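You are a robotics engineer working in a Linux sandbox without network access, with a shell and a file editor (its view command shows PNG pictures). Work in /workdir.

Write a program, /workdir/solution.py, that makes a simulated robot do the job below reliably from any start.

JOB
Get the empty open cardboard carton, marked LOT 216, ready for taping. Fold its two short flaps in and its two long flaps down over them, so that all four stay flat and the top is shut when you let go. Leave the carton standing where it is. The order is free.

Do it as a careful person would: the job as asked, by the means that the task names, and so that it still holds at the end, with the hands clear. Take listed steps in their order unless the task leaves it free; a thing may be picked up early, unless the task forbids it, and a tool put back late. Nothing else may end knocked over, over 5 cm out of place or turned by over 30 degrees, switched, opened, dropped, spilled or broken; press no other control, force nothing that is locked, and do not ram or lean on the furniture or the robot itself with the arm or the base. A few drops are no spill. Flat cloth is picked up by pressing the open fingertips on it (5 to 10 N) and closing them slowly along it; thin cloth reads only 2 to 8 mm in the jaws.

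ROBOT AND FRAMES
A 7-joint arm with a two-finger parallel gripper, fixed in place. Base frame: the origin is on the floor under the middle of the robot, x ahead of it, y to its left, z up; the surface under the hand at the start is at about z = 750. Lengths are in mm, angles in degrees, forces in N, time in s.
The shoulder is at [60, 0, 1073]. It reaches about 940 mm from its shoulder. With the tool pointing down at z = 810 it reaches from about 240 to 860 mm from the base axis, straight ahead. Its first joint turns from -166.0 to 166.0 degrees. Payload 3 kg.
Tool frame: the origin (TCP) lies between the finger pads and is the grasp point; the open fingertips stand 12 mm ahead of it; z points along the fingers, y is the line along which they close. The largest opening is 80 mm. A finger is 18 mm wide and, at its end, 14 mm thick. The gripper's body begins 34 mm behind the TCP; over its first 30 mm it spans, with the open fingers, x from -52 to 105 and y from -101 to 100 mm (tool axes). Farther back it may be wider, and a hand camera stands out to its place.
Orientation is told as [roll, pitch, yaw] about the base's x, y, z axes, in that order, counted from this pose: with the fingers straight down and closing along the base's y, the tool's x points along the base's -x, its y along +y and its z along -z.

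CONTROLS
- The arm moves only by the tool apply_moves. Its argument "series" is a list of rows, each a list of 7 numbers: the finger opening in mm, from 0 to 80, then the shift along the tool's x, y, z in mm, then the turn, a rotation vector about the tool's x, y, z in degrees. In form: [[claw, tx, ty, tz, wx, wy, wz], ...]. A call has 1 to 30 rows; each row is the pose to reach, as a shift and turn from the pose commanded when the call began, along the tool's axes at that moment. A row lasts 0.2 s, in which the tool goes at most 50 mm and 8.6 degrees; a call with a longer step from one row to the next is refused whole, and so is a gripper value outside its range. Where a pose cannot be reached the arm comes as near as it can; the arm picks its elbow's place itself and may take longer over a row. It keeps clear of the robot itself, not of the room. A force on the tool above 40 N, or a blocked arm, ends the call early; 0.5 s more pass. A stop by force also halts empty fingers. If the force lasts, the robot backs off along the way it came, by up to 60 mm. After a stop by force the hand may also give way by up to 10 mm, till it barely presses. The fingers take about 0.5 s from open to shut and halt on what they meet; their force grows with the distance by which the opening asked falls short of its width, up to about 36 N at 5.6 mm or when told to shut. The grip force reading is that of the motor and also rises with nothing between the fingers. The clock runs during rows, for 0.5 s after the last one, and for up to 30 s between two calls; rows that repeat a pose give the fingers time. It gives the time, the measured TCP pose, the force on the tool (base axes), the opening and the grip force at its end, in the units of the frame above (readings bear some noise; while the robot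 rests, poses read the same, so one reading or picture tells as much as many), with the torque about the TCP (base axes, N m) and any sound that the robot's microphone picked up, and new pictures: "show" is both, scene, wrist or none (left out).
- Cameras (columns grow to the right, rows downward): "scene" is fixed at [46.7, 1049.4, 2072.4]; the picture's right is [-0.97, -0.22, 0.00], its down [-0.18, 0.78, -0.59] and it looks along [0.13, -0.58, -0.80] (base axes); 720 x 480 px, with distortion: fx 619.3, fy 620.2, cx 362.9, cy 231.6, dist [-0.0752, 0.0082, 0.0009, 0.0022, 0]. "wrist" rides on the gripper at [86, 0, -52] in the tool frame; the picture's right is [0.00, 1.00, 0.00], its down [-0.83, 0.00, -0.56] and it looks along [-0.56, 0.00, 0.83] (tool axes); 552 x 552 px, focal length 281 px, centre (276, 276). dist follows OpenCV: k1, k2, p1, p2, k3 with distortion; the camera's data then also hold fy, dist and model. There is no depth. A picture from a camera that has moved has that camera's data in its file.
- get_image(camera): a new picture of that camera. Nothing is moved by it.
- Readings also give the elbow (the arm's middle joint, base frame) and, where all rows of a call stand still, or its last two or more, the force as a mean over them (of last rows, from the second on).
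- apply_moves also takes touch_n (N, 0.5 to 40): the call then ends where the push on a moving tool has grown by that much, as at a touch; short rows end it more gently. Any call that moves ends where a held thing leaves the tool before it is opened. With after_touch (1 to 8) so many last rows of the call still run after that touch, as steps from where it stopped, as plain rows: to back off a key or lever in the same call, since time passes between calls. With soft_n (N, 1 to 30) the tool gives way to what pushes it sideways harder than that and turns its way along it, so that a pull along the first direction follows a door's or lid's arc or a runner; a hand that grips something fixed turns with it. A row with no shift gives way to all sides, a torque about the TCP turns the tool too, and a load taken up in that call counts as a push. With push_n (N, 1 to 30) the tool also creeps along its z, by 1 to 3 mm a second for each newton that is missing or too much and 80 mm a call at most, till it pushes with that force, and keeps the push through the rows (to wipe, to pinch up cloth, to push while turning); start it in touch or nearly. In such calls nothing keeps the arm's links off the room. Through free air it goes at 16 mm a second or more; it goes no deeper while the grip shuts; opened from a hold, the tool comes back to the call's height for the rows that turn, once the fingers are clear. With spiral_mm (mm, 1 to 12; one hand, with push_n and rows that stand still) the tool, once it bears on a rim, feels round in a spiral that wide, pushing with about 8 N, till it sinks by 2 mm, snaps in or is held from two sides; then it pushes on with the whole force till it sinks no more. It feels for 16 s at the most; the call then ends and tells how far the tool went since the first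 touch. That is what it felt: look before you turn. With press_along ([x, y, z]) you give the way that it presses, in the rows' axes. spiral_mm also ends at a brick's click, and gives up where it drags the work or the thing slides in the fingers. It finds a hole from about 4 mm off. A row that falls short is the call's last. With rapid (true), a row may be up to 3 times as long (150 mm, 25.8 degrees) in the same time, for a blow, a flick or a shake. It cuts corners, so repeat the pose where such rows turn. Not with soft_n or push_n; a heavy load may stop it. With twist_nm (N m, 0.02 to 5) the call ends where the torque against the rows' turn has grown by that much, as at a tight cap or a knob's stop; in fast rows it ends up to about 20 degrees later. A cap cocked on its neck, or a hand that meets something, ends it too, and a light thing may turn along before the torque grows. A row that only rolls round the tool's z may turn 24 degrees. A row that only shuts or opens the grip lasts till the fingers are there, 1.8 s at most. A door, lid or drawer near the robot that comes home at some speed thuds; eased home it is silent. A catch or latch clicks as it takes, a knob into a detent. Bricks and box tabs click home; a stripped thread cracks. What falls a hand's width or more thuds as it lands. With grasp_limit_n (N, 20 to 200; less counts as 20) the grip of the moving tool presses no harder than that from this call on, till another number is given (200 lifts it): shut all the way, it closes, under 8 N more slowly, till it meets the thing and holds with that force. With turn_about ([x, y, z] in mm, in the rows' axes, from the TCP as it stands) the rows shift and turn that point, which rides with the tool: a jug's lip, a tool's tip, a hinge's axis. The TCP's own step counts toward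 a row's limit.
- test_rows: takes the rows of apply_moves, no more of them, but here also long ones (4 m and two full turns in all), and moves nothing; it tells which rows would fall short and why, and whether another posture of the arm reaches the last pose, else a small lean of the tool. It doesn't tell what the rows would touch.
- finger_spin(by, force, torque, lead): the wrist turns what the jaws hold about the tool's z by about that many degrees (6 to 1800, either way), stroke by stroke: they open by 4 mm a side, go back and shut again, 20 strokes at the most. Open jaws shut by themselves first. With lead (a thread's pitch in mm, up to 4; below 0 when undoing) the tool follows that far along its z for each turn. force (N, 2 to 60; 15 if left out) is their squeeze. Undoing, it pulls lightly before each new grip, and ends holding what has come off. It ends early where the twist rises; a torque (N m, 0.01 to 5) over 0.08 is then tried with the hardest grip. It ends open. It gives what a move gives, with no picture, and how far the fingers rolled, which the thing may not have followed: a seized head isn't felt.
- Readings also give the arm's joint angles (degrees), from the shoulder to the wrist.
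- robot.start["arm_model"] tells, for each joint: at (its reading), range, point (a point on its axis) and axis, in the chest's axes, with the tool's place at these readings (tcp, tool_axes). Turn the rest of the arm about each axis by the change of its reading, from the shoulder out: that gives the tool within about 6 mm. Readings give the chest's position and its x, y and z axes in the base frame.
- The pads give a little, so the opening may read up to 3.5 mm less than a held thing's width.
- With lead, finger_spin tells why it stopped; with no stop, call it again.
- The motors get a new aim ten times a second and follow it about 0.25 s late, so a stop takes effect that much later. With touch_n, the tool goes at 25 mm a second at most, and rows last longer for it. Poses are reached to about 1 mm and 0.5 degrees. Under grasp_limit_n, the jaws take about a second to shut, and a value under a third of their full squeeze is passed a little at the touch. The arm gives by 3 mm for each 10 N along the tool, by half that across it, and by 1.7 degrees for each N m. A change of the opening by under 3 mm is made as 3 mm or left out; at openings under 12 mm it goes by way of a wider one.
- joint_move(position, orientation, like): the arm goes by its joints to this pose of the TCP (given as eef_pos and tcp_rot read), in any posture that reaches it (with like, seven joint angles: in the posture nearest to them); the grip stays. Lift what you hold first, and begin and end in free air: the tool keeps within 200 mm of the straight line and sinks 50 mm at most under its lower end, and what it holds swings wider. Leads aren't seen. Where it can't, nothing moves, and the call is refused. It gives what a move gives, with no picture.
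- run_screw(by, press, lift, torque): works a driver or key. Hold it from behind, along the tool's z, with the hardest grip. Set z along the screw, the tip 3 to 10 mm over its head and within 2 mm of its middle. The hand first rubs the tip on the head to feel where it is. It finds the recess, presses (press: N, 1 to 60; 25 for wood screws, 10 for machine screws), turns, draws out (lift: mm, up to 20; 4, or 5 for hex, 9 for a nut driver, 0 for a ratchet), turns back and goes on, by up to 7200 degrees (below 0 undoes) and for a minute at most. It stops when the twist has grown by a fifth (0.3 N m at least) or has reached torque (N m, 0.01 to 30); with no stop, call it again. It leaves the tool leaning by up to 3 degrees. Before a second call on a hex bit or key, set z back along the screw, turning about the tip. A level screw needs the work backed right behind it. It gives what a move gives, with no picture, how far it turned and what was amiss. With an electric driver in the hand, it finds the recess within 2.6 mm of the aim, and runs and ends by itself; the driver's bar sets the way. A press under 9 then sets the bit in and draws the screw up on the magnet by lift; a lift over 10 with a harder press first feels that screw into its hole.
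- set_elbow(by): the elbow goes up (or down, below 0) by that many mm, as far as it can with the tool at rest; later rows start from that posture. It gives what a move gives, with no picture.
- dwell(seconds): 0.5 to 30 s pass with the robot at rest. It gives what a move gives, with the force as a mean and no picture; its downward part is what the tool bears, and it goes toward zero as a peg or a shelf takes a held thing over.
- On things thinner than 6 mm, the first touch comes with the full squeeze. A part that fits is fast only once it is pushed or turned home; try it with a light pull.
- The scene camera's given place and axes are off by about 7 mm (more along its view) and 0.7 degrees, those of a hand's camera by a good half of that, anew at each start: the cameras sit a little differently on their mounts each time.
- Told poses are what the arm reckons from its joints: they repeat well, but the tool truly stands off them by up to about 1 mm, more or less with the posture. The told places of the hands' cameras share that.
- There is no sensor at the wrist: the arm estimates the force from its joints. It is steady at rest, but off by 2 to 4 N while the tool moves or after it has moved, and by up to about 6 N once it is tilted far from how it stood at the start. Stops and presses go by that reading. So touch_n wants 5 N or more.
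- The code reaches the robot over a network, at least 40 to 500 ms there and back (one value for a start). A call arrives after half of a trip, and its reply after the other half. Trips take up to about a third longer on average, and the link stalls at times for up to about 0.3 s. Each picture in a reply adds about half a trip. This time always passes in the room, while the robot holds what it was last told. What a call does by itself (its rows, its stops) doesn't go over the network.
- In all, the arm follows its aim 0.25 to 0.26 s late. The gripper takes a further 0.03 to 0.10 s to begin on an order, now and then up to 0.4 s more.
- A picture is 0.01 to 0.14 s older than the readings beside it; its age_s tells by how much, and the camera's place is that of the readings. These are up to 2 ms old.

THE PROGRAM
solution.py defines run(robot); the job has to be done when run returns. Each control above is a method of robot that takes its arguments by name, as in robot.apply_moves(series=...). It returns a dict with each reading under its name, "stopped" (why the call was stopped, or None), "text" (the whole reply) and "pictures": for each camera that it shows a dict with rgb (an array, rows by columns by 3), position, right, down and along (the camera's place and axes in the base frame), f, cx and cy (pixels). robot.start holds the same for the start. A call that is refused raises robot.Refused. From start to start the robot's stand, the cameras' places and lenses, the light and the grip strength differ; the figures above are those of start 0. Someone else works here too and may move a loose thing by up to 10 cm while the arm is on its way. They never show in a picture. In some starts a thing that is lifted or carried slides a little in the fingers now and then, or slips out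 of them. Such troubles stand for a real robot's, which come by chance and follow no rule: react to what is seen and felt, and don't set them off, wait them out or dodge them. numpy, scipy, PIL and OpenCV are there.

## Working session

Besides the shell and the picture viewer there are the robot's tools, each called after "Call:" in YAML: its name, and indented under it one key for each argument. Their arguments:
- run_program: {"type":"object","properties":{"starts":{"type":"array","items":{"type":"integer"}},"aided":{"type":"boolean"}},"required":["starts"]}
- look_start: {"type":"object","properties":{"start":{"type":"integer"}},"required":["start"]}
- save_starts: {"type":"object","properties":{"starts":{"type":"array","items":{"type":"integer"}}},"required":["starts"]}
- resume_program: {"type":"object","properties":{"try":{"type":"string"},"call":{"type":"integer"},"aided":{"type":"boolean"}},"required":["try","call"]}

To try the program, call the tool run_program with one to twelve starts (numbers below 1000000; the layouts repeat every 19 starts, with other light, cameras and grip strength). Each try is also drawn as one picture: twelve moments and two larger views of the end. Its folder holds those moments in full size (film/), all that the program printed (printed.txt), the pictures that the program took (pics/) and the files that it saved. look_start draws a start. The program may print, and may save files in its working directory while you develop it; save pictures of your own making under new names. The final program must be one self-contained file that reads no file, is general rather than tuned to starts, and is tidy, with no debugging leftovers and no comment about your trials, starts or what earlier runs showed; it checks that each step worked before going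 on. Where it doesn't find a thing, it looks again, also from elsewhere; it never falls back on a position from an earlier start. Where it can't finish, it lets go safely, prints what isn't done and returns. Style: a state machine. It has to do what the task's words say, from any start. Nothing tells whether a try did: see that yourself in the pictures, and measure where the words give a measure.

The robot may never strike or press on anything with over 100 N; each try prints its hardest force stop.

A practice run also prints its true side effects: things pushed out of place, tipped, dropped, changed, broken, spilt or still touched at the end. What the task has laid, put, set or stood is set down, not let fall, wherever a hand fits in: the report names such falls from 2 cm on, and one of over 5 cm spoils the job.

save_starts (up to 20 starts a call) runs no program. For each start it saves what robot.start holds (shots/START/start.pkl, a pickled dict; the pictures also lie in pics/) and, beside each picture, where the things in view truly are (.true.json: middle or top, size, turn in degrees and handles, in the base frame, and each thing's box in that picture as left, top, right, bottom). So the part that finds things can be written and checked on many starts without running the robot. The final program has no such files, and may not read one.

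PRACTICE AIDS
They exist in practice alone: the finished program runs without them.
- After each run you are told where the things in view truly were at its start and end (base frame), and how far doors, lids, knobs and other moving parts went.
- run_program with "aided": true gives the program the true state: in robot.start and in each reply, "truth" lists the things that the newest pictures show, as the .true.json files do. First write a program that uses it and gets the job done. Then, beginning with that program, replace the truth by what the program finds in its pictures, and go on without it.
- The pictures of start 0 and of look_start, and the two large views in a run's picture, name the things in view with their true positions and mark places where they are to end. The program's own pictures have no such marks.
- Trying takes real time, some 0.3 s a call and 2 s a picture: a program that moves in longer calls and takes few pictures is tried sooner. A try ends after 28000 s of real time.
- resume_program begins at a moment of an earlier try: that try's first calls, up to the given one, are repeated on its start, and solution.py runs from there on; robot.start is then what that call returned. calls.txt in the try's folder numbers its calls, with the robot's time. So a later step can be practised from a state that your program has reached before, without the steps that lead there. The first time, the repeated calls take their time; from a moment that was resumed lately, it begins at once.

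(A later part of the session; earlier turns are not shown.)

View /tmp/m_w.png

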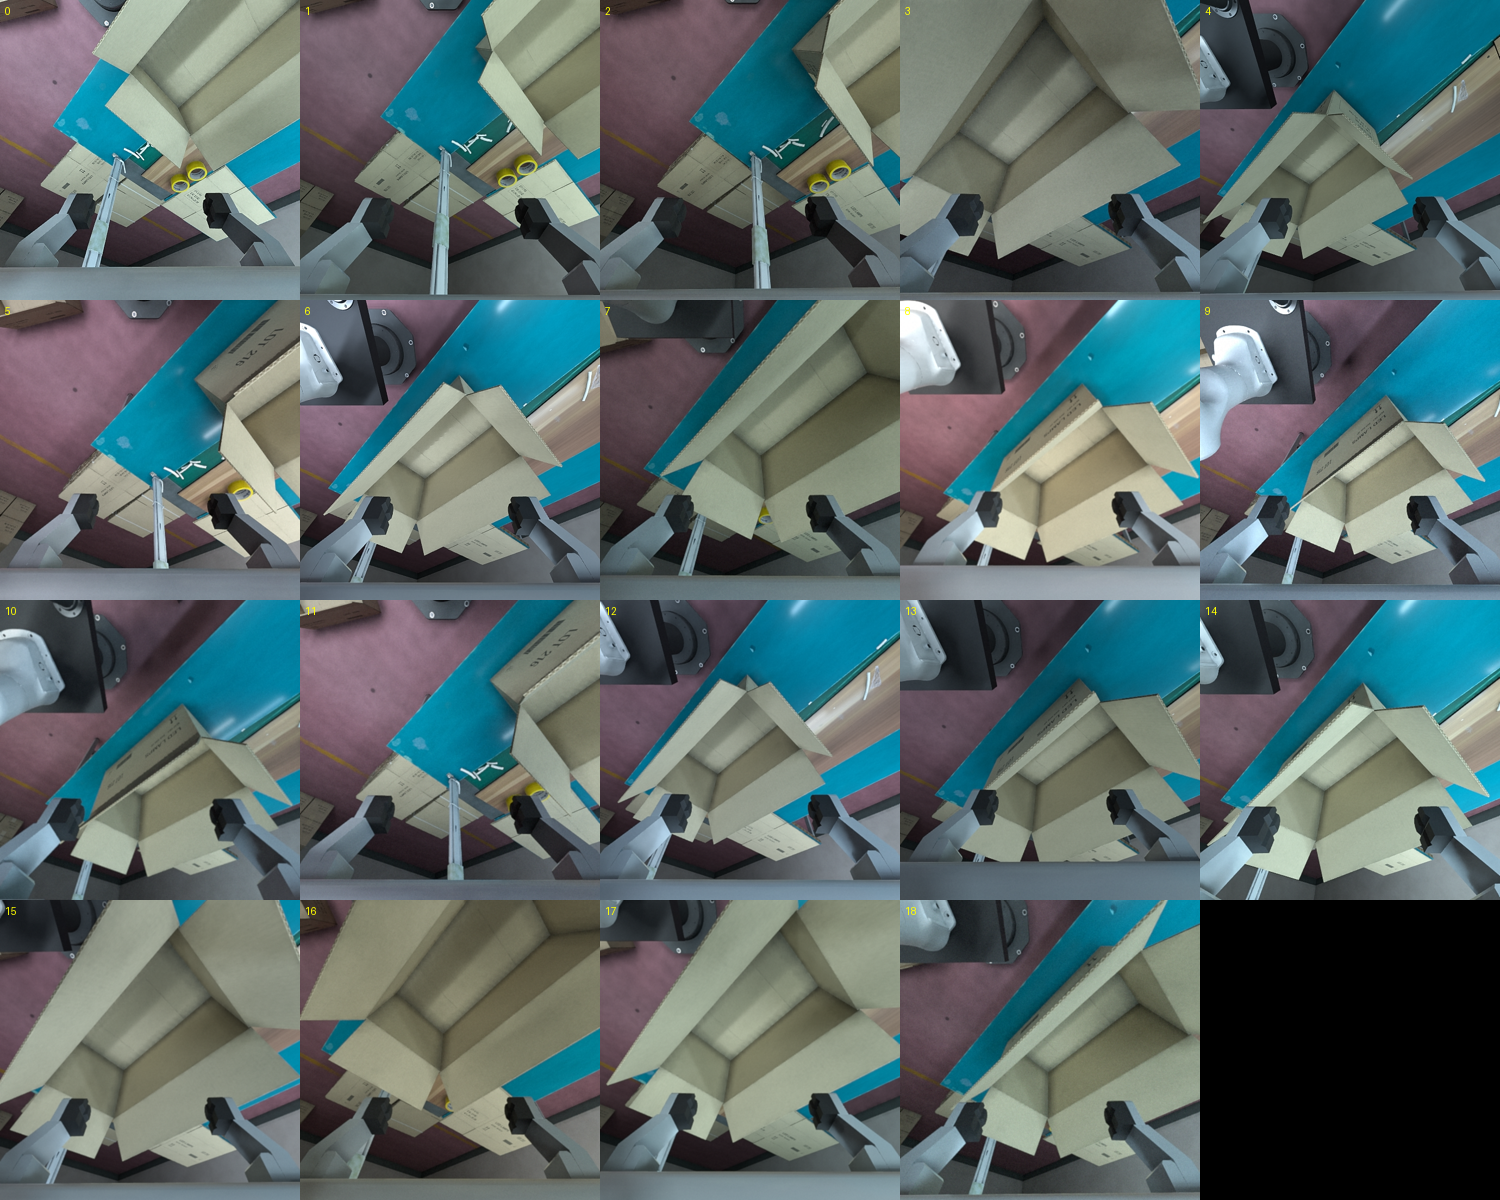

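```bash
mkdir -p /workdir/dev; cd /workdir; cat > dev/lib.py <<'E'
import numpy as np
from scipy.spatial.transform import Rotation as Rot, Slerp
R0=np.diag([-1.,1.,-1.])
Z=np.array([0,0,1.])
def rpy2R(r): return Rot.from_euler('xyz',r,degrees=True).as_matrix()@R0
def R2rpy(R): return Rot.from_matrix(R@R0).as_euler('xyz',degrees=True)
class Arm:
    def __init__(s,robot):
        s.r=robot; s.last=robot.start; s.sync(); s.claw=float(min(80,robot.start['grip_width']))
    def sync(s):
        s.p=np.array(s.last['eef_pos'],float); s.R=rpy2R(s.last['tcp_rot'])
    def path(s,poses,step=45.,turn=8.,**kw):
        P=[];p,R=s.p,s.R
        for q,Q in poses:
            q=np.array(q,float)
            rv=Rot.from_matrix(R.T@Q).as_rotvec()
            n=max(1,int(np.ceil(max(np.linalg.norm(q-p)/step,np.degrees(np.linalg.norm(rv))/turn))))
            for i in range(1,n+1):
                P.append((p+(q-p)*i/n,R@Rot.from_rotvec(rv*i/n).as_matrix()))
            p,R=q,Q
        show=kw.pop('show',None)
        while P:
            c,P=P[:30],P[30:]
            rows=[[s.claw,*map(float,s.R.T@(q-s.p)),*map(float,np.degrees(Rot.from_matrix(s.R.T@Q).as_rotvec()))] for q,Q in c]
            k=dict(kw)
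            if show and not P: k['show']=show
            s.last=s.r.apply_moves(series=rows,**k)
            if s.last['stopped']:
                print('STOP',s.last['stopped']); s.sync(); return s.last
            s.p,s.R=c[-1]
        return s.last
def flaps(rep):
    return [(t['name'][:5],t['pivot'],t['now']) for t in rep.get('truth',[]) if 'flap' in t['name']] if isinstance(rep.get('truth'),list) else rep.get('truth')
E
cat > dev/e1.py <<'E'
def run(robot):
    A=Arm(robot)
    print(robot.start['truth'])
    tr=robot.start['truth']
    if isinstance(tr,dict): tr=tr.get('things',tr)
    C=np.array([304,431.5,994.]); u=np.array([1,-1,0])/2**.5; v=np.array([1,1,0])/2**.5
    H=C+235*u
    R=rpy2R([0,0,-45])
    def tip(a,r,off=0):
        a=np.radians(a)
        d=-u*np.cos(a)+Z*np.sin(a); n=u*np.sin(a)+Z*np.cos(a)
        return H+r*d+n*off+Z*12
    def rep(tag,o):
        print(tag,o['clock'],o['eef_pos'],o['contact_force'],[f[2] for f in flaps(o)],[f[1] for f in flaps(o)][:1])
    A.claw=0
    o=A.path([(H+u*90+Z*200,R)],show='scene'); rep('above',o); print(o['text'])
    o=A.path([(H+u*90+Z*(85+12),R)],show='scene'); rep('down',o)
    for a in (110,90,60,30,10,0):
        o=A.path([(tip(a,95,12 if a>20 else 3),R)],step=12,show='scene'); rep(f'a{a}',o)
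    o=A.path([(tip(0,95,3)+Z*150,R)],step=20,show='scene'); rep('up',o)
    o=robot.dwell(seconds=3); o=robot.get_image(camera='scene'); print(o.get('truth')); print(o['text'])
E
cat dev/lib.py dev/e1.py > solution.py
```

```text
(no output)
```

Call:
run_program:
  starts: [0]
  aided: true

```text
start 0: the program ran to its end; ended at 24 s after 11 calls; force stops 0; side effects: none; picture: runs/002_start0/film.png
truly, at the start (base frame, mm): short carton flap middle [117.0, 618.0, 1044.0], turned to 120.1 degrees (shut 0.0, open 120.0); short carton flap middle [491.0, 244.0, 1044.0], turned to 120.1 degrees (shut 0.0, open 120.0); long carton flap middle [199.0, 327.0, 1049.0], turned to 120.1 degrees (shut 0.0, open 120.0); long carton flap middle [409.0, 536.0, 1049.0], turned to 120.1 degrees (shut 0.0, open 120.0)
truly, at the end (base frame, mm): short carton flap middle [117.0, 618.0, 1044.0], turned to 120.1 degrees (shut 0.0, open 120.0); short carton flap middle [429.0, 307.0, 994.0], turned to 0.8 degrees (shut 0.0, open 120.0); long carton flap middle [199.0, 327.0, 1049.0], turned to 120.2 degrees (shut 0.0, open 120.0); long carton flap middle [409.0, 536.0, 1049.0], turned to 120.2 degrees (shut 0.0, open 120.0); empty carton middle [304.0, 431.0, 874.0], turned -45.0 degrees
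truly, parts that move: short carton flap turns from 0 (shut) to 120 (open) degrees: 120.1 at the start, 120.1 to 120.1 on the way, 120.1 at the end; short carton flap turns from 0 (shut) to 120 (open) degrees: 120.1 at the start, 0.8 to 120.1 on the way, 0.8 at the end; long carton flap turns from 0 (shut) to 120 (open) degrees: 120.1 at the start, 120.1 to 120.2 on the way, 120.2 at the end; long carton flap turns from 0 (shut) to 120 (open) degrees: 120.1 at the start, 120.1 to 120.2 on the way, 120.2 at the end
 [[427.0, 555.0, 1094.0]], 'moves': 'turns', 'axis': [-0.71, 0.71, 0.0], 'pivot': [388.0, 515.0, 998.0], 'now': 120.1, 'shut_open': [0.0, 120.0]}]
above 2.0 [533.3, 201.9, 1193.5] [-0.6, -0.3, 1.7] [120.1, 120.1, 120.1, 120.1] [[138.0, 598.0, 994.0]]
clock: 2.0
eef_pos: [533.3, 201.9, 1193.5]
tcp_rot: [0.1, 0.1, -45.1]
contact_force: [-0.6, -0.3, 1.7]
torque: [0.01, -0.14, 0.0]
grip_width: 0.0
finger_force: 27.6
joint angles: [19.0, -8.7, 3.8, 110.4, 0.7, 78.2, 67.6]
elbow: [90.1, 15.9, 1398.0]
joints allow a turn about the tool's z of: [50.0, -280.0]
chest position: [-0.1, -0.0, 1073.0]
chest axes: [[1.0, 0.0, 0.0001], [0.0, 1.0, 0.0], [-0.0001, 0.0, 1.0]]
down 3.8 [534.2, 202.1, 1091.4] [0.3, 1.4, 0.4] [120.1, 120.1, 120.1, 120.1] [[138.0, 598.0, 994.0]]
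a110 5.8 [501.2, 233.8, 1091.4] [0.1, -0.1, -1.3] [120.1, 106.0, 120.1, 120.1] [[138.0, 598.0, 994.0]]
a90 7.6 [478.6, 256.5, 1100.6] [-0.3, -0.2, -0.9] [120.1, 90.2, 120.1, 120.1] [[138.0, 598.0, 994.0]]
a60 9.8 [444.1, 291.4, 1093.7] [0.1, -0.3, 0.9] [120.1, 61.3, 120.1, 120.1] [[138.0, 598.0, 994.0]]
a30 12.0 [416.2, 318.9, 1064.0] [0.1, 0.6, 0.8] [120.1, 33.2, 120.2, 120.2] [[138.0, 598.0, 994.0]]
a10 14.1 [404.1, 330.3, 1025.0] [-0.8, -0.1, 0.4] [120.1, 9.4, 120.2, 120.2] [[138.0, 598.0, 994.0]]
a0 15.8 [403.1, 332.4, 1009.4] [-0.5, 1.0, 2.4] [120.1, 0.8, 120.2, 120.2] [[138.0, 598.0, 994.0]]
up 18.6 [402.5, 332.0, 1158.8] [0.2, 0.4, -1.7] [120.1, 0.8, 120.2, 120.2] [[138.0, 598.0, 994.0]]
[{'name': 'short carton flap', 'centre': [117.0, 618.0, 1044.0], 'handles': [[99.0, 637.0, 1089.0]], 'moves': 'turns', 'axis': [-0.71, -0.71, 0.0], 'pivot': [138.0, 598.0, 994.0], 'now': 120.1, 'shut_open': [0.0, 120.0]}, {'name': 'short carton flap', 'centre': [429.0, 307.0, 994.0], 'handles': [[392.0, 343.0, 995.0]], 'moves': 'turns', 'axis': [0.71, 0.71, 0.0], 'pivot': [470.0, 265.0, 994.0], 'now': 0.8, 'shut_open': [0.0, 120.0]}, {'name': 'long carton flap', 'centre': [199.0, 327.0, 1049.0], 'handles': [[181.0, 308.0, 1094.0]], 'moves': 'turns', 'axis': [0.71, -0.71, 0.0], 'pivot': [220.0, 348.0, 998.0], 'now': 120.2, 'shut_open': [0.0, 120.0]}, {'name': 'long carton flap', 'centre': [409.0, 536.0, 1049.0], 'handles': [[427.0, 555.0, 1094.0]], 'moves': 'turns', 'axis': [-0.71, 0.71, 0.0], 'pivot': [388.0, 515.0, 998.0], 'now': 120.2, 'shut_open': [0.0, 120.0]}, {'name': 'empty carton', 'centre': [304.0, 431.0, 874.0], 'size': [474.0, 241.0, 248.0], 'yaw': -45.0, 'tilt': 0, 'foot_top_z': [750.0, 998.0]}]
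taken
```

View /workdir/runs/002_start0/film.png

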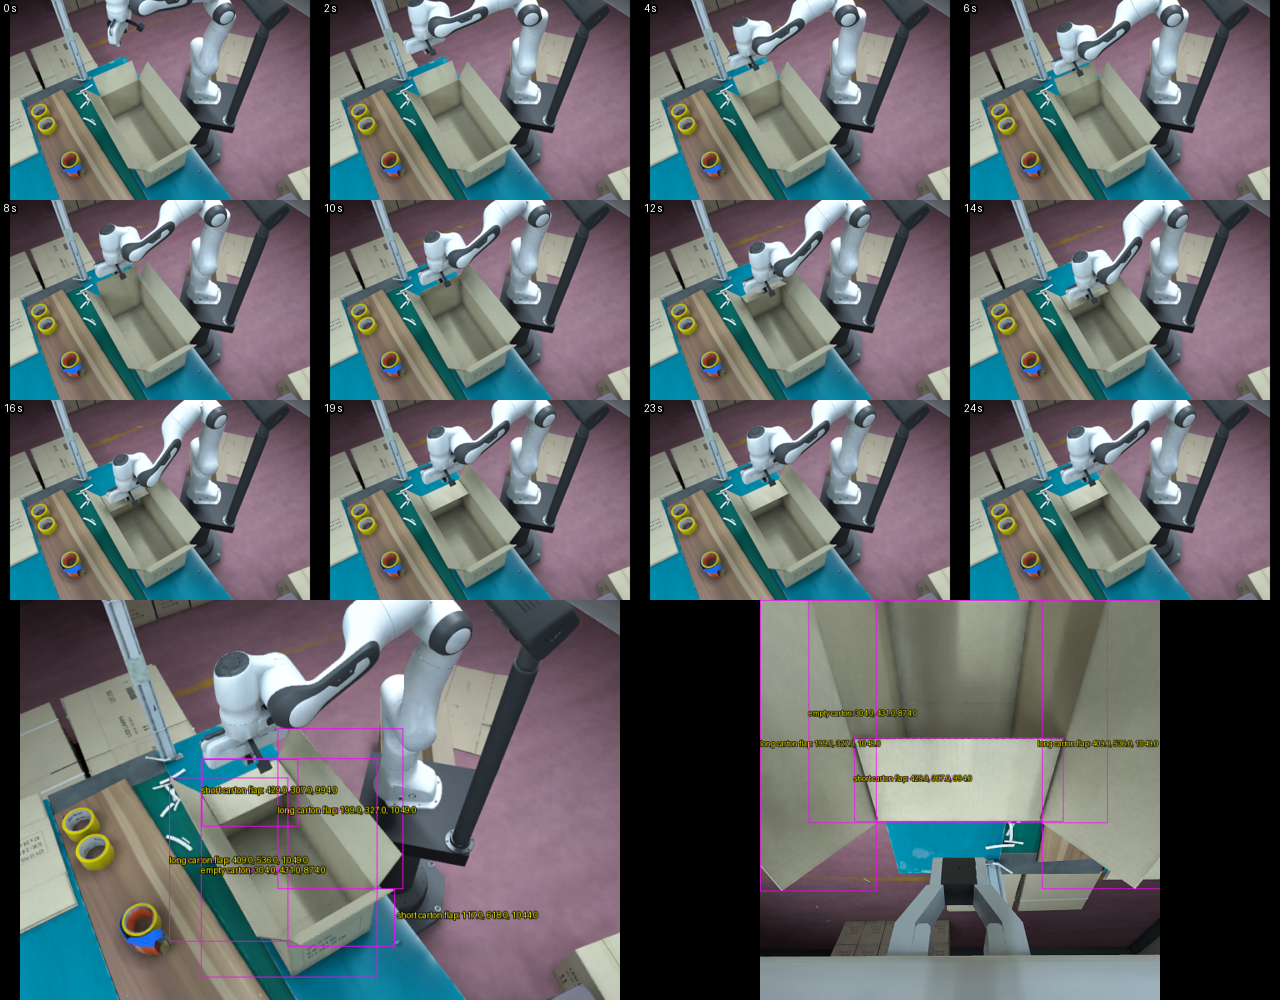

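```bash
cd /workdir; ls -R runs/002_start0 | head -60; cat runs/002_start0/calls.txt | cut -c1-200
```

```text
runs/002_start0:
calls.txt
film
film.png
pics
printed.txt
solution.py

runs/002_start0/film:
00_0s.png
01_2s.png
02_4s.png
03_6s.png
04_8s.png
05_10s.png
06_12s.png
07_14s.png
08_16s.png
09_19s.png
10_23s.png
11_24s.png

runs/002_start0/pics:
000_scene.json
000_scene.png
000_wrist.json
000_wrist.png
001_scene.json
001_scene.png
002_scene.json
002_scene.png
003_scene.json
003_scene.png
004_scene.json
004_scene.png
005_scene.json
005_scene.png
006_scene.json
006_scene.png
007_scene.json
007_scene.png
008_scene.json
008_scene.png
009_scene.json
009_scene.png
011_scene.json
011_scene.png
1 2.0 s apply_moves
2 3.8 s apply_moves
3 5.8 s apply_moves
4 7.6 s apply_moves
5 9.8 s apply_moves
6 12.0 s apply_moves
7 14.1 s apply_moves
8 15.8 s apply_moves
9 18.6 s apply_moves
10 22.8 s dwell
11 23.3 s get_image
```

```bash
cd /workdir; cat > dev/e2.py <<'E'
def run(robot):
    A=Arm(robot)
    tr=robot.start['truth']
    sh=[np.array(t['pivot']) for t in tr if t['name'].startswith('short')]
    C=(sh[0]+sh[1])/2; u=np.array([1,-1,0])/2**.5; v=np.array([1,1,0])/2**.5
    def rep(tag,o):
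        car=[(t['centre'],t['yaw']) for t in o['truth'] if 'carton'==t['name'][-6:]]
        print(tag,o['clock'],o['eef_pos'],o['contact_force'],[f[2] for f in flaps(o)],car,o['joint angles'],o['elbow'])
    A.claw=0
    for name,out,half,dz,yaw in (('s+',u,235,0,45),('s-',-u,235,0,45),('l+',v,118.5,4,45),('l-',-v,118.5,4,45)):
        H=C+half*out+Z*dz
        R=rpy2R([0,0,yaw])
        def tip(a,r,off=0):
            a=np.radians(a)
            d=-out*np.cos(a)+Z*np.sin(a); n=out*np.sin(a)+Z*np.cos(a)
            return H+r*d+n*off+Z*12
        o=A.path([(H+out*95+Z*180,R)],show='scene'); rep(name+' above',o)
        o=A.path([(H+out*95+Z*(85+12),R)]+[(tip(a,95,12),R) for a in (110,100,90,75,60,45)],step=15,show='scene'); rep('45',o)
        o=A.path([(tip(45,95,50),R)],step=15,show='scene'); rep('rel',o)
        o=A.path([(tip(45,95,12),R),(tip(30,95,9),R),(tip(15,95,6),R),(tip(0,95,4),R)],step=12,show='scene'); rep('0',o)
        if name in('s+','l+'):
          for d in (0,-3,-6):
            o=A.path([(tip(0,95,d),R)],step=3,touch_n=8,show='scene'); rep(f'd{d}',o)
        o=A.path([(tip(0,95,3)+Z*170,R)],step=30,show='scene'); rep('up',o)
    o=robot.dwell(seconds=10); o=robot.get_image(camera='scene'); print(flaps(o))
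E
cat dev/lib.py dev/e2.py > solution.py
```

```text
(no output)
```

Call:
run_program:
  starts: [1]
  aided: true

```text
start 1: the program ran to its end; ended at 68 s after 28 calls; force stops 0; side effects: none; picture: runs/003_start1/film.png
truly, at the start (base frame, mm): short carton flap middle [153.0, 583.0, 1044.0], turned to 120.1 degrees (shut 0.0, open 120.0); short carton flap middle [526.0, 209.0, 1044.0], turned to 120.1 degrees (shut 0.0, open 120.0); long carton flap middle [235.0, 291.0, 1049.0], turned to 120.1 degrees (shut 0.0, open 120.0); long carton flap middle [444.0, 501.0, 1049.0], turned to 120.1 degrees (shut 0.0, open 120.0)
truly, at the end (base frame, mm): long carton flap middle [299.0, 356.0, 999.0], turned to 0.9 degrees (shut 0.0, open 120.0); long carton flap middle [383.0, 440.0, 998.0], turned to -0.2 degrees (shut 0.0, open 120.0); empty carton middle [341.0, 398.0, 874.0], turned -45.0 degrees
truly, parts that move: short carton flap turns from 0 (shut) to 120 (open) degrees: 120.1 at the start, -0.2 to 120.1 on the way, -0.2 at the end; short carton flap turns from 0 (shut) to 120 (open) degrees: 120.1 at the start, -6.1 to 120.1 on the way, -6.1 at the end; long carton flap turns from 0 (shut) to 120 (open) degrees: 120.1 at the start, 120.1 to 120.3 on the way, 120.3 at the end; long carton flap turns from 0 (shut) to 120 (open) degrees: 120.1 at the start, -0.3 to 120.2 on the way, -0.2 at the end; short carton flap turns from 0 (shut) to 120 (open) degrees: -0.3 at the start, -0.3 to -0.3 on the way, -0.3 at the end; short carton flap turns from 0 (shut) to 120 (open) degrees: -6.2 at the start, -6.2 to -6.2 on the way, -6.2 at the end; long carton flap turns from 0 (shut) to 120 (open) degrees: 48.1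 at the start, 0.9 to 48.1 on the way, 0.9 at the end; long carton flap turns from 0 (shut) to 120 (open) degrees: -0.2 at the start, -0.2 to -0.2 on the way, -0.2 at the end
] [-0.5, -1.6, -0.5] [0.9, -5.9, 120.2, 120.2] [([340.0, 396.0, 874.0], -45.0)] [29.3, -8.6, 38.1, 110.2, 5.3, 76.6, 20.9] [50.0, 53.0, 1394.9]
l+ above 30.7 [490.7, 546.6, 1177.6] [0.0, -0.6, 0.1] [0.9, -5.9, 120.2, 120.2] [([340.0, 396.0, 874.0], -45.0)] [31.5, 31.3, 31.3, 62.8, -15.6, 89.9, 14.1] [229.2, 154.0, 1306.2]
45 35.4 [381.8, 438.1, 1085.3] [1.2, -0.6, 1.2] [0.8, -6.0, 120.3, 46.8] [([340.0, 396.0, 874.0], -45.0)] [20.2, -1.5, 33.2, 117.9, 0.8, 63.4, 8.2] [101.1, 63.1, 1390.9]
rel 36.6 [400.6, 457.0, 1112.4] [-0.2, -1.5, 0.0] [0.8, -6.0, 120.3, 46.7] [([340.0, 396.0, 874.0], -45.0)] [20.5, 2.7, 33.4, 109.5, -1.8, 68.3, 9.6] [122.9, 72.1, 1385.1]
0 39.8 [356.0, 412.6, 1013.9] [1.3, -1.8, 1.5] [0.2, -6.0, 120.3, 0.7] [([340.0, 396.0, 874.0], -45.0)] [20.8, -3.4, 33.3, 130.9, 2.2, 52.1, 7.7] [91.1, 60.0, 1393.0]
d0 40.8 [356.1, 412.3, 1011.9] [-0.7, -2.6, 6.4] [-0.1, -6.0, 120.3, -0.2] [([340.0, 396.0, 874.0], -45.0)] [20.8, -3.3, 33.3, 131.1, 2.1, 51.6, 7.8] [91.0, 59.9, 1391.8]
d-3 41.6 [356.1, 412.3, 1011.8] [-1.7, -4.0, 12.3] [-0.2, -6.1, 120.3, -0.3] [([340.0, 396.0, 874.0], -45.0)] [20.8, -3.3, 33.3, 131.1, 2.1, 51.5, 7.9] [91.0, 59.9, 1391.8]
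d-6 42.4 [356.1, 412.3, 1011.8] [-2.9, -5.6, 18.6] [-0.2, -6.1, 120.3, -0.3] [([340.0, 396.0, 874.0], -45.0)] [20.8, -3.3, 33.3, 131.2, 2.0, 51.4, 7.9] [91.0, 59.9, 1391.8]
up 44.2 [356.0, 412.0, 1183.3] [-0.5, 0.0, 0.3] [-0.2, -6.1, 120.3, -0.2] [([340.0, 396.0, 874.0], -45.0)] [20.8, -11.7, 30.6, 113.2, 5.9, 77.0, 4.6] [50.2, 40.9, 1396.9]
l- above 46.2 [188.4, 244.5, 1177.4] [-0.7, -0.6, 1.0] [-0.2, -6.1, 120.3, -0.2] [([340.0, 396.0, 874.0], -45.0)] [29.4, -57.6, 21.3, 146.0, 17.7, 89.7, -3.8] [-151.0, -85.0, 1307.0]
45 50.8 [297.2, 353.9, 1085.8] [-1.2, -1.4, 1.5] [-0.3, -6.2, 48.1, -0.2] [([341.0, 398.0, 874.0], -45.0)] [20.3, -26.0, 32.7, 138.8, 15.1, 64.5, -1.2] [-27.1, 15.1, 1387.0]
rel 52.0 [277.9, 334.6, 1112.0] [0.4, 0.0, 0.0] [-0.3, -6.2, 48.1, -0.2] [([341.0, 398.0, 874.0], -45.0)] [21.1, -33.0, 31.1, 140.0, 17.3, 70.0, -3.1] [-61.2, -1.0, 1376.0]
0 55.2 [322.5, 379.4, 1014.5] [-0.3, -2.1, 1.3] [-6.2, 0.9, -0.2] [([341.0, 398.0, 874.0], -45.0)] [16.2, -13.5, 38.5, 139.4, 10.5, 51.9, 2.4] [35.0, 46.1, 1395.0]
up 57.0 [322.9, 379.3, 1182.6] [-0.4, -0.7, 0.8] [-6.2, 0.9, -0.2] [([341.0, 398.0, 874.0], -45.0)] [17.2, -21.8, 32.4, 121.2, 11.6, 77.8, 0.4] [-4.1, 26.8, 1392.0]
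[('short', [507.0, 232.0, 994.0], -6.2), ('long ', [258.0, 315.0, 998.0], 0.9), ('long ', [425.0, 482.0, 998.0], -0.2)]
```

```bash
cd /workdir; cat runs/*_start1/printed.txt
```

```text
s+ above 1.8 [572.6, 162.2, 1173.1] [-0.1, 0.2, 0.0] [120.1, 120.1, 120.1, 120.1] [] [10.4, -4.5, 7.0, 108.6, 0.3, 75.9, -27.9] [113.8, 20.0, 1393.9]
45 6.4 [464.1, 271.6, 1081.2] [0.1, -1.2, 1.1] [120.1, 45.1, 120.1, 120.1] [([339.0, 396.0, 874.0], -45.0)] [17.6, -11.2, 15.7, 129.2, 3.2, 61.6, -13.5] [69.1, 26.1, 1397.8]
rel 7.6 [482.7, 252.0, 1107.8] [-0.2, -0.3, 1.1] [120.1, 45.1, 120.1, 120.1] [([339.0, 396.0, 874.0], -45.0)] [16.2, -11.3, 13.8, 125.5, 2.8, 65.6, -16.4] [69.9, 23.0, 1399.0]
0 10.8 [437.8, 296.9, 1009.7] [0.4, -2.3, 1.0] [120.1, 0.6, 120.2, 120.2] [([339.0, 396.0, 874.0], -45.0)] [19.4, -7.3, 18.6, 136.3, 2.8, 50.7, -8.9] [86.0, 36.9, 1395.9]
d0 11.8 [438.1, 297.4, 1006.0] [-0.2, -0.8, 1.7] [120.1, -1.4, 120.2, 120.2] [([339.0, 396.0, 874.0], -45.0)] [19.4, -6.9, 18.7, 136.5, 2.7, 50.1, -8.8] [87.8, 37.9, 1396.0]
d-3 12.7 [438.2, 297.4, 1003.0] [-1.1, 0.0, 2.4] [120.1, -3.7, 120.2, 120.2] [([339.0, 396.0, 874.0], -45.0)] [19.4, -6.6, 18.7, 136.7, 2.6, 49.7, -8.7] [90.0, 38.9, 1396.0]
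d-6 13.5 [438.3, 297.1, 999.8] [-1.3, -0.5, 2.1] [120.1, -5.8, 120.2, 120.2] [([339.0, 396.0, 874.0], -45.0)] [19.3, -6.4, 18.7, 136.9, 2.5, 49.2, -8.6] [91.0, 38.9, 1395.9]
up 15.3 [438.0, 296.7, 1179.1] [-0.3, -0.9, -1.5] [120.1, -5.8, 120.2, 120.2] [([339.0, 396.0, 874.0], -45.0)] [19.3, -15.3, 16.8, 118.7, 4.4, 76.1, -10.4] [45.0, 20.1, 1399.0]
s- above 18.1 [105.0, 629.6, 1172.7] [-0.7, -0.6, 0.6] [120.1, -5.8, 120.2, 120.2] [] [46.3, 18.0, 47.4, 86.2, -13.4, 82.0, 49.3] [119.9, 150.9, 1355.8]
45 22.7 [214.5, 520.6, 1081.2] [-0.7, 0.7, 0.4] [44.7, -5.9, 120.2, 120.2] [([340.0, 396.0, 874.0], -45.0)] [31.0, -1.6, 42.1, 118.4, 1.2, 62.8, 27.7] [76.1, 74.0, 1391.0]
rel 23.9 [195.3, 539.1, 1108.0] [0.9, -1.3, -0.7] [44.7, -5.9, 120.2, 120.2] [([340.0, 396.0, 874.0], -45.0)] [32.4, 0.0, 43.6, 112.9, -0.1, 67.2, 31.1] [80.1, 79.9, 1389.2]
0 27.1 [240.1, 495.0, 1009.9] [-0.6, 0.3, 0.8] [0.9, -5.9, 120.2, 120.2] [([340.0, 396.0, 874.0], -45.0)] [29.7, 0.7, 40.4, 127.4, -0.6, 52.1, 25.6] [91.1, 79.0, 1388.0]
up 28.9 [240.4, 494.1, 1179.1] [-0.5, -1.6, -0.5] [0.9, -5.9, 120.2, 120.2] [([340.0, 396.0, 874.0], -45.0)] [29.3, -8.6, 38.1, 110.2, 5.3, 76.6, 20.9] [50.0, 53.0, 1394.9]
l+ above 30.7 [490.7, 546.6, 1177.6] [0.0, -0.6, 0.1] [0.9, -5.9, 120.2, 120.2] [([340.0, 396.0, 874.0], -45.0)] [31.5, 31.3, 31.3, 62.8, -15.6, 89.9, 14.1] [229.2, 154.0, 1306.2]
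45 35.4 [381.8, 438.1, 1085.3] [1.2, -0.6, 1.2] [0.8, -6.0, 120.3, 46.8] [([340.0, 396.0, 874.0], -45.0)] [20.2, -1.5, 33.2, 117.9, 0.8, 63.4, 8.2] [101.1, 63.1, 1390.9]
rel 36.6 [400.6, 457.0, 1112.4] [-0.2, -1.5, 0.0] [0.8, -6.0, 120.3, 46.7] [([340.0, 396.0, 874.0], -45.0)] [20.5, 2.7, 33.4, 109.5, -1.8, 68.3, 9.6] [122.9, 72.1, 1385.1]
0 39.8 [356.0, 412.6, 1013.9] [1.3, -1.8, 1.5] [0.2, -6.0, 120.3, 0.7] [([340.0, 396.0, 874.0], -45.0)] [20.8, -3.4, 33.3, 130.9, 2.2, 52.1, 7.7] [91.1, 60.0, 1393.0]
d0 40.8 [356.1, 412.3, 1011.9] [-0.7, -2.6, 6.4] [-0.1, -6.0, 120.3, -0.2] [([340.0, 396.0, 874.0], -45.0)] [20.8, -3.3, 33.3, 131.1, 2.1, 51.6, 7.8] [91.0, 59.9, 1391.8]
d-3 41.6 [356.1, 412.3, 1011.8] [-1.7, -4.0, 12.3] [-0.2, -6.1, 120.3, -0.3] [([340.0, 396.0, 874.0], -45.0)] [20.8, -3.3, 33.3, 131.1, 2.1, 51.5, 7.9] [91.0, 59.9, 1391.8]
d-6 42.4 [356.1, 412.3, 1011.8] [-2.9, -5.6, 18.6] [-0.2, -6.1, 120.3, -0.3] [([340.0, 396.0, 874.0], -45.0)] [20.8, -3.3, 33.3, 131.2, 2.0, 51.4, 7.9] [91.0, 59.9, 1391.8]
up 44.2 [356.0, 412.0, 1183.3] [-0.5, 0.0, 0.3] [-0.2, -6.1, 120.3, -0.2] [([340.0, 396.0, 874.0], -45.0)] [20.8, -11.7, 30.6, 113.2, 5.9, 77.0, 4.6] [50.2, 40.9, 1396.9]
l- above 46.2 [188.4, 244.5, 1177.4] [-0.7, -0.6, 1.0] [-0.2, -6.1, 120.3, -0.2] [([340.0, 396.0, 874.0], -45.0)] [29.4, -57.6, 21.3, 146.0, 17.7, 89.7, -3.8] [-151.0, -85.0, 1307.0]
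45 50.8 [297.2, 353.9, 1085.8] [-1.2, -1.4, 1.5] [-0.3, -6.2, 48.1, -0.2] [([341.0, 398.0, 874.0], -45.0)] [20.3, -26.0, 32.7, 138.8, 15.1, 64.5, -1.2] [-27.1, 15.1, 1387.0]
rel 52.0 [277.9, 334.6, 1112.0] [0.4, 0.0, 0.0] [-0.3, -6.2, 48.1, -0.2] [([341.0, 398.0, 874.0], -45.0)] [21.1, -33.0, 31.1, 140.0, 17.3, 70.0, -3.1] [-61.2, -1.0, 1376.0]
0 55.2 [322.5, 379.4, 1014.5] [-0.3, -2.1, 1.3] [-6.2, 0.9, -0.2] [([341.0, 398.0, 874.0], -45.0)] [16.2, -13.5, 38.5, 139.4, 10.5, 51.9, 2.4] [35.0, 46.1, 1395.0]
up 57.0 [322.9, 379.3, 1182.6] [-0.4, -0.7, 0.8] [-6.2, 0.9, -0.2] [([341.0, 398.0, 874.0], -45.0)] [17.2, -21.8, 32.4, 121.2, 11.6, 77.8, 0.4] [-4.1, 26.8, 1392.0]
[('short', [507.0, 232.0, 994.0], -6.2), ('long ', [258.0, 315.0, 998.0], 0.9), ('long ', [425.0, 482.0, 998.0], -0.2)]
```

```bash
cd /workdir; cat > dev/e3.py <<'E'
import pickle
def run(robot):
    A=Arm(robot)
    log=[]
    st={}
    def upd(o):
        tr=o.get('truth') or []
        sh=[np.array(t['pivot']) for t in tr if t['name'].startswith('short')]
        lo=[np.array(t['pivot']) for t in tr if t['name'].startswith('long')]
        car=[t for t in tr if t['name']=='empty carton']
        if car:
            C=np.array(car[0]['centre'][:2]+[994.]); y=np.radians(car[0]['yaw'])
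        elif len(lo)==2:
            C=(lo[0]+lo[1])/2; C[2]=994; d=lo[1]-lo[0]; y=np.arctan2(d[1],d[0])-np.pi/2
        else: return
        st['C']=C; st['yaw']=y
    def rep(tag,o,save=True):
        upd(o)
        print(tag,o['clock'],o['eef_pos'],o['contact_force'],[f[2] for f in flaps(o)],st['C'][:2],round(np.degrees(st['yaw']),1))
        if save: log.append((tag,{k:o[k] for k in ('pictures','truth','eef_pos','tcp_rot','joint angles','elbow','grip_width')}))
    rep('start',robot.start)
    def frame():
        y=st['yaw']; return st['C'],np.array([np.cos(y),np.sin(y),0]),np.array([-np.sin(y),np.cos(y),0]),rpy2R([0,0,np.degrees(y)+90])
    def survey(tag):
        C,u,v,R=frame()
        up=A.p.copy(); up[2]=max(up[2],1200)
        o=A.path([(up,A.R),(C-v*150+Z*390,R)],show='both'); rep(tag,o)
    A.claw=0
    survey('survey0')
    for name in ('s+','s-','l+','l-'):
        for attempt in range(3):
            C,u,v,R=frame()
            out,half,dz,h={'s+':(u,235,0,14),'s-':(-u,235,0,14),'l+':(v,118.5,4,9),'l-':(-v,118.5,4,9)}[name]
            H=C+half*out+Z*dz
            def tip(a,r):
                a=np.radians(a)
                d=-out*np.cos(a)+Z*np.sin(a); n=out*np.sin(a)+Z*np.cos(a)
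                return H+r*d+n*2+out*h+Z*12
            o=A.path([(H+out*100+Z*175,R),(H+out*100+Z*(86+12),R)],show='both'); rep(name+' pre',o)
            if np.linalg.norm(st['C']-C)<8: break
            print('MOVED'); survey('resurvey')
        o=A.path([(H+out*(60+h)+Z*98,R),(H+out*h+Z*(100+12),R)]+[(tip(a,105+(a-90)/15),R) for a in (75,60,45,30,20,10,4)],step=10); 
        if name[0]=='s':
            if name=='s+':
                A.path([(tip(4,99)+Z*15,R),(H+Z*(12+2+12),R)],step=30)
                o=A.path([(H+Z*(12+2-10),R)],step=1.5,touch_n=5,show='scene'); rep('rim',o,False); print(o['text'])
                o=robot.dwell(seconds=0.5); print(o['eef_pos'],o['contact_force'])
                A.path([(A.p+Z*15,R),(tip(4,99)+Z*10,R)],step=30)
            o=A.path([(tip(1,99),R)],step=4,show='scene'); rep('flat',o,False)
        else:
            o=A.path([(tip(0,99)-Z*8,R)],step=1.5,touch_n=5,show='scene'); rep('flat',o,False)
        survey(name+' post')
    pickle.dump(log,open('log.pkl','wb'))
E
cat dev/lib.py dev/e3.py > solution.py
```

```text
(no output)
```

Call:
run_program:
  starts: [2,3,4]
  aided: true

```text
start 2: the program ran to its end; ended at 70 s after 21 calls; force stops 0; side effects: none; picture: runs/004_start2/film.png
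truly, at the start (base frame, mm): short carton flap middle [188.0, 618.0, 1044.0], turned to 120.1 degrees (shut 0.0, open 120.0); short carton flap middle [562.0, 245.0, 1044.0], turned to 120.1 degrees (shut 0.0, open 120.0); long carton flap middle [270.0, 327.0, 1049.0], turned to 120.1 degrees (shut 0.0, open 120.0); long carton flap middle [479.0, 536.0, 1049.0], turned to 120.1 degrees (shut 0.0, open 120.0)
truly, at the end (base frame, mm): short carton flap middle [250.0, 556.0, 995.0], turned to 1.1 degrees (shut 0.0, open 120.0); short carton flap middle [499.0, 307.0, 993.0], turned to -0.4 degrees (shut 0.0, open 120.0); long carton flap middle [270.0, 327.0, 1049.0], turned to 120.3 degrees (shut 0.0, open 120.0); long carton flap middle [479.0, 536.0, 1049.0], turned to 120.3 degrees (shut 0.0, open 120.0)
truly, parts that move: short carton flap turns from 0 (shut) to 120 (open) degrees: 120.1 at the start, 1.1 to 120.2 on the way, 1.1 at the end; short carton flap turns from 0 (shut) to 120 (open) degrees: 120.1 at the start, -0.4 to 120.1 on the way, -0.4 at the end; long carton flap turns from 0 (shut) to 120 (open) degrees: 120.1 at the start, 120.1 to 120.3 on the way, 120.3 at the end; long carton flap turns from 0 (shut) to 120 (open) degrees: 120.1 at the start, 120.1 to 120.3 on the way, 120.3 at the end; pressure roller turns from 0 (shut) to 360 (open) degrees: 0 at the start, 0 to 0 on the way, 0 at the end
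start 0.0 [533.7, 36.8, 1293.7] [0.0, 0.0, 0.0] [120.1, 120.1, 120.1, 120.1] [374.5 431.5] -45.0
survey0 3.1 [268.1, 325.1, 1384.1] [0.5, 0.6, -0.4] [120.1, 120.1, 120.1, 120.1] [374.5 431.5] -45.0
s+ pre 6.5 [611.4, 193.9, 1092.6] [0.2, 0.7, 0.3] [120.1, 120.1, 120.1, 120.1] [375. 431.] -45.0
STOP stopped in row 11: the force on the tool changed by as much as was asked; the commanded pose now lies on the row's line, as far along as the tool got
rim 17.4 [540.7, 265.4, 1007.8] [0.2, -0.6, 0.4] [120.1, -0.2, 120.2, 120.2] [375. 432.] -45.0
clock: 17.4
eef_pos: [540.7, 265.4, 1007.8]
tcp_rot: [0.0, 0.1, 45.0]
contact_force: [0.2, -0.6, 0.4]
torque: [-0.03, -0.09, 0.04]
grip_width: 0.0
finger_force: 16.8
joint angles: [16.6, 4.4, 12.5, 123.0, -1.2, 52.8, -15.2]
elbow: [154.9, 46.8, 1382.1]
joints allow a turn about the tool's z of: [130.0, -190.0]
chest position: [0.1, 0.0, 1073.1]
chest axes: [[1.0, 0.0, 0.0], [0.0, 1.0, 0.0], [0.0, 0.0, 1.0]]
heard: thud
stopped in row 11: the force on the tool changed by as much as was asked; the commanded pose now lies on the row's line, as far along as the tool got
[540.8, 265.4, 1007.8] [0.3, -0.5, 0.0]
flat 21.8 [481.1, 324.9, 1010.0] [0.7, -0.1, 0.1] [120.2, -0.3, 120.2, 120.2] [375. 432.] -45.0
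s+ post 25.1 [268.6, 325.2, 1383.5] [0.8, -0.4, -0.4] [120.2, -0.3, 120.2, 120.2] [374.5 431.5] -45.0
s- pre 28.4 [138.2, 669.0, 1092.2] [-0.7, -0.6, 0.1] [120.2, -0.3, 120.2, 120.2] [375. 432.] -45.0
flat 36.1 [269.3, 537.7, 1009.8] [0.4, 0.1, -0.3] [1.2, -0.4, 120.3, 120.3] [375. 432.] -45.0
s- post 39.5 [268.5, 325.3, 1383.9] [-0.4, 0.7, -0.4] [1.1, -0.4, 120.3, 120.3] [374.5 431.5] -45.0
l+ pre 42.8 [518.0, 573.9, 1181.0] [0.0, 0.9, 0.3] [1.1, -0.4, 120.3, 120.3] [375. 432.] -45.0
flat 52.3 [384.0, 440.4, 1089.2] [0.3, 0.4, -0.6] [1.1, -0.4, 120.3, 120.3] [375. 432.] -45.0
l+ post 55.4 [256.6, 314.1, 1468.1] [-0.1, 0.8, -1.4] [1.1, -0.4, 120.3, 120.3] [374.5 431.5] -45.0
l- pre 57.7 [208.9, 265.6, 1180.3] [-0.1, 0.9, -0.3] [1.1, -0.4, 120.3, 120.3] [375. 432.] -45.0
flat 67.2 [343.7, 399.8, 1088.7] [-0.5, -0.1, 0.3] [1.1, -0.4, 120.3, 120.3] [375. 432.] -45.0
l- post 70.1 [256.9, 313.7, 1468.2] [0.5, -0.5, -0.4] [1.1, -0.4, 120.3, 120.3] [374.5 431.5] -45.0

start 3: the program ran to its end; ended at 75 s after 21 calls; force stops 0; side effects: none; picture: runs/004_start3/film.png
truly, at the start (base frame, mm): short carton flap middle [117.0, 618.0, 1044.0], turned to 120.1 degrees (shut 0.0, open 120.0); short carton flap middle [491.0, 244.0, 1044.0], turned to 120.1 degrees (shut 0.0, open 120.0); long carton flap middle [199.0, 327.0, 1049.0], turned to 120.1 degrees (shut 0.0, open 120.0); long carton flap middle [409.0, 536.0, 1049.0], turned to 120.1 degrees (shut 0.0, open 120.0); empty carton middle [304.0, 431.0, 874.0], turned -45.0 degrees
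truly, at the end (base frame, mm): long carton flap middle [262.0, 389.0, 998.0], turned to -0.2 degrees (shut 0.0, open 120.0); long carton flap middle [346.0, 473.0, 998.0], turned to -0.2 degrees (shut 0.0, open 120.0)
truly, parts that move: short carton flap turns from 0 (shut) to 120 (open) degrees: 120.1 at the start, -0.2 to 120.1 on the way, -0.2 at the end; short carton flap turns from 0 (shut) to 120 (open) degrees: 120.1 at the start, -0.7 to 120.1 on the way, -0.7 at the end; long carton flap turns from 0 (shut) to 120 (open) degrees: 120.1 at the start, -0.2 to 120.4 on the way, -0.2 at the end; long carton flap turns from 0 (shut) to 120 (open) degrees: 120.1 at the start, -0.2 to 120.3 on the way, -0.2 at the end; short carton flap turns from 0 (shut) to 120 (open) degrees: 120.1 at the start, -0.1 to 120.2 on the way, -0.1 at the end; tape brake turns from 0 (shut) to 7 (open) degrees: -0 at the start, -0 to -0 on the way, -0 at the end
, 1227.3] [0.0, 0.0, 0.0] [120.1, 120.1, 120.1, 120.1] [304. 431.] -45.0
survey0 2.7 [198.2, 324.1, 1384.2] [0.4, -0.6, -2.1] [120.1, 120.1, 120.1, 120.1] [304.  431.5] -45.2
s+ pre 6.5 [540.3, 193.3, 1092.1] [0.0, -0.5, 0.6] [120.1, 120.1, 120.1, 120.1] [304. 431.] -45.0
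STOP stopped in row 11: the force on the tool changed by as much as was asked; the commanded pose now lies on the row's line, as far along as the tool got
rim 18.1 [469.9, 264.6, 1007.8] [-0.5, -0.8, 0.5] [120.1, -0.2, 120.2, 120.2] [304. 431.] -45.0
clock: 18.1
eef_pos: [469.9, 264.6, 1007.8]
tcp_rot: [-0.1, 0.1, 45.0]
contact_force: [-0.5, -0.8, 0.5]
torque: [-0.01, -0.08, 0.14]
grip_width: 0.0
finger_force: 27.0
joint angles: [70.0, -7.0, -36.8, 135.0, -5.5, 50.7, -8.1]
elbow: [115.8, 8.8, 1395.0]
joints allow a turn about the tool's z of: [130.0, -240.0]
chest position: [0.1, -0.0, 1073.1]
chest axes: [[1.0, 0.0, 0.0], [0.0, 1.0, 0.0], [0.0, 0.0, 1.0]]
heard: thud
stopped in row 11: the force on the tool changed by as much as was asked; the commanded pose now lies on the row's line, as far along as the tool got
[469.9, 264.7, 1007.8] [-0.6, -0.9, 0.1]
flat 23.1 [409.8, 325.2, 1009.7] [-0.9, -0.5, 1.1] [120.2, -0.2, 120.2, 120.2] [304. 431.] -45.0
s+ post 26.7 [198.0, 324.4, 1383.7] [0.3, -0.3, -0.6] [120.2, -0.2, 120.2, 120.2] [304.  431.5] -45.2
s- pre 30.5 [69.0, 670.0, 1093.0] [0.2, 0.2, -0.5] [120.2, -0.2, 120.2, 120.2] [304. 431.] -45.0
flat 38.6 [199.0, 539.2, 1009.9] [-1.0, -1.0, -0.1] [1.3, -0.4, 120.3, 120.3] [304. 431.] -45.0
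s- post 42.1 [197.7, 324.6, 1383.7] [-1.1, -0.6, -1.5] [1.2, -0.4, 120.3, 120.3] [304.  431.5] -45.2
l+ pre 45.7 [459.5, 585.7, 1097.0] [0.2, -0.2, -0.1] [1.2, -0.4, 120.3, 120.3] [304. 431.] -45.0
STOP stopped in row 8: the force on the tool changed by as much as was asked; the commanded pose now lies on the row's line, as far along as the tool got
flat 55.0 [325.0, 452.2, 1011.8] [-1.0, -1.0, 0.6] [-0.1, -0.5, 120.4, -0.2] [304. 431.] -45.0
l+ post 59.0 [197.6, 325.3, 1383.9] [0.3, -0.3, -0.4] [-0.1, -0.6, 120.4, -0.2] [304.  431.5] -45.2
l- pre 62.5 [149.0, 278.0, 1096.2] [-1.0, 0.5, -0.8] [-0.1, -0.6, 120.4, -0.2] [304. 431.] -45.0
STOP stopped in row 7: the force on the tool changed by as much as was asked; the commanded pose now lies on the row's line, as far along as the tool got
flat 71.8 [283.7, 411.8, 1011.9] [-0.4, -1.5, 1.4] [-0.2, -0.2] [304. 431.] -45.0
l- post 74.8 [197.8, 325.8, 1384.7] [-0.1, 0.7, -0.9] [-0.2, -0.2] [304.  431.5] -45.2

start 4: the program ran to its end; ended at 79 s after 21 calls; force stops 0; side effects: none; picture: runs/004_start4/film.png
truly, at the start (base frame, mm): short carton flap middle [153.0, 583.0, 1044.0], turned to 120.1 degrees (shut 0.0, open 120.0); short carton flap middle [526.0, 209.0, 1044.0], turned to 120.1 degrees (shut 0.0, open 120.0); long carton flap middle [235.0, 291.0, 1049.0], turned to 120.1 degrees (shut 0.0, open 120.0); long carton flap middle [444.0, 501.0, 1049.0], turned to 120.1 degrees (shut 0.0, open 120.0)
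truly, at the end (base frame, mm): long carton flap middle [297.0, 354.0, 998.0], turned to -0.2 degrees (shut 0.0, open 120.0); long carton flap middle [381.0, 438.0, 998.0], turned to -0.2 degrees (shut 0.0, open 120.0)
truly, parts that move: short carton flap turns from 0 (shut) to 120 (open) degrees: 120.1 at the start, -0.3 to 120.2 on the way, -0.3 at the end; short carton flap turns from 0 (shut) to 120 (open) degrees: 120.1 at the start, -0.6 to 120.1 on the way, -0.6 at the end; long carton flap turns from 0 (shut) to 120 (open) degrees: 120.1 at the start, -0.2 to 120.4 on the way, -0.2 at the end; long carton flap turns from 0 (shut) to 120 (open) degrees: 120.1 at the start, -0.2 to 120.3 on the way, -0.2 at the end; tape brake turns from 0 (shut) to 7 (open) degrees: -0 at the start, -0 to -0 on the way, -0 at the end
1304.5] [0.0, 0.0, 0.0] [120.1, 120.1, 120.1, 120.1] [339.5 396. ] -44.8
survey0 3.0 [233.3, 289.2, 1383.8] [-1.1, 0.3, -0.7] [120.1, 120.1, 120.1, 120.1] [339.5 396. ] -44.8
s+ pre 7.0 [577.3, 159.3, 1092.8] [-0.4, -1.8, -0.8] [120.1, 120.1, 120.1, 120.1] [339. 396.] -45.0
STOP stopped in row 11: the force on the tool changed by as much as was asked; the commanded pose now lies on the row's line, as far along as the tool got
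rim 19.0 [506.1, 229.7, 1007.8] [-0.2, 0.2, -0.9] [120.1, -0.1, 120.2, 120.2] [339. 396.] -45.0
clock: 19.0
eef_pos: [506.1, 229.7, 1007.8]
tcp_rot: [-0.1, 0.1, 45.1]
contact_force: [-0.2, 0.2, -0.9]
torque: [-0.05, 0.05, 0.07]
grip_width: 0.0
finger_force: 16.7
joint angles: [87.8, -6.5, -59.9, 132.3, -7.4, 51.3, -12.3]
elbow: [131.9, 1.9, 1392.2]
joints allow a turn about the tool's z of: [130.0, -230.0]
chest position: [-0.0, 0.2, 1072.9]
chest axes: [[1.0, 0.0, 0.0], [0.0, 1.0, 0.0], [0.0, 0.0, 1.0]]
heard: thud
stopped in row 11: the force on the tool changed by as much as was asked; the commanded pose now lies on the row's line, as far along as the tool got
[506.1, 229.9, 1007.8] [-0.4, 0.4, -0.8]
flat 24.4 [446.7, 290.7, 1010.1] [-0.5, 0.2, -0.3] [120.2, -0.2, 120.2, 120.2] [339. 396.] -45.0
s+ post 28.0 [233.0, 289.2, 1383.8] [0.1, 0.3, -0.6] [120.2, -0.2, 120.2, 120.2] [339.5 396. ] -44.8
s- pre 31.8 [101.7, 632.8, 1092.8] [0.0, -0.7, -0.9] [120.2, -0.2, 120.2, 120.2] [339. 396.] -45.0
flat 40.1 [232.6, 502.2, 1010.3] [0.4, -0.7, 0.0] [1.3, -0.4, 120.3, 120.3] [339. 396.] -45.0
s- post 43.8 [233.0, 288.8, 1383.7] [0.1, 0.0, -1.8] [1.3, -0.4, 120.3, 120.3] [339.5 396. ] -44.8
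l+ pre 47.6 [493.4, 551.5, 1097.4] [0.5, -0.5, 0.3] [1.3, -0.4, 120.3, 120.3] [339. 396.] -45.0
STOP stopped in row 7: the force on the tool changed by as much as was asked; the commanded pose now lies on the row's line, as far along as the tool got
flat 57.1 [359.9, 416.9, 1012.0] [-0.9, 0.0, -1.1] [-0.1, -0.5, 120.4, -0.2] [339. 396.] -45.0
l+ post 61.4 [233.7, 290.3, 1383.0] [-0.1, -0.4, -1.3] [-0.1, -0.5, 120.4, -0.2] [339.5 396. ] -44.8
l- pre 65.0 [185.7, 240.9, 1096.4] [-0.3, -0.2, -1.0] [-0.1, -0.5, 120.4, -0.2] [339. 396.] -45.0
STOP stopped in row 8: the force on the tool changed by as much as was asked; the commanded pose now lies on the row's line, as far along as the tool got
flat 74.8 [319.6, 375.1, 1012.2] [-1.0, -1.2, 0.6] [-0.2, -0.2] [339. 396.] -45.0
l- post 78.8 [231.7, 289.3, 1383.0] [0.6, -0.6, -0.1] [-0.2, -0.2] [339.5 396. ] -44.8
```

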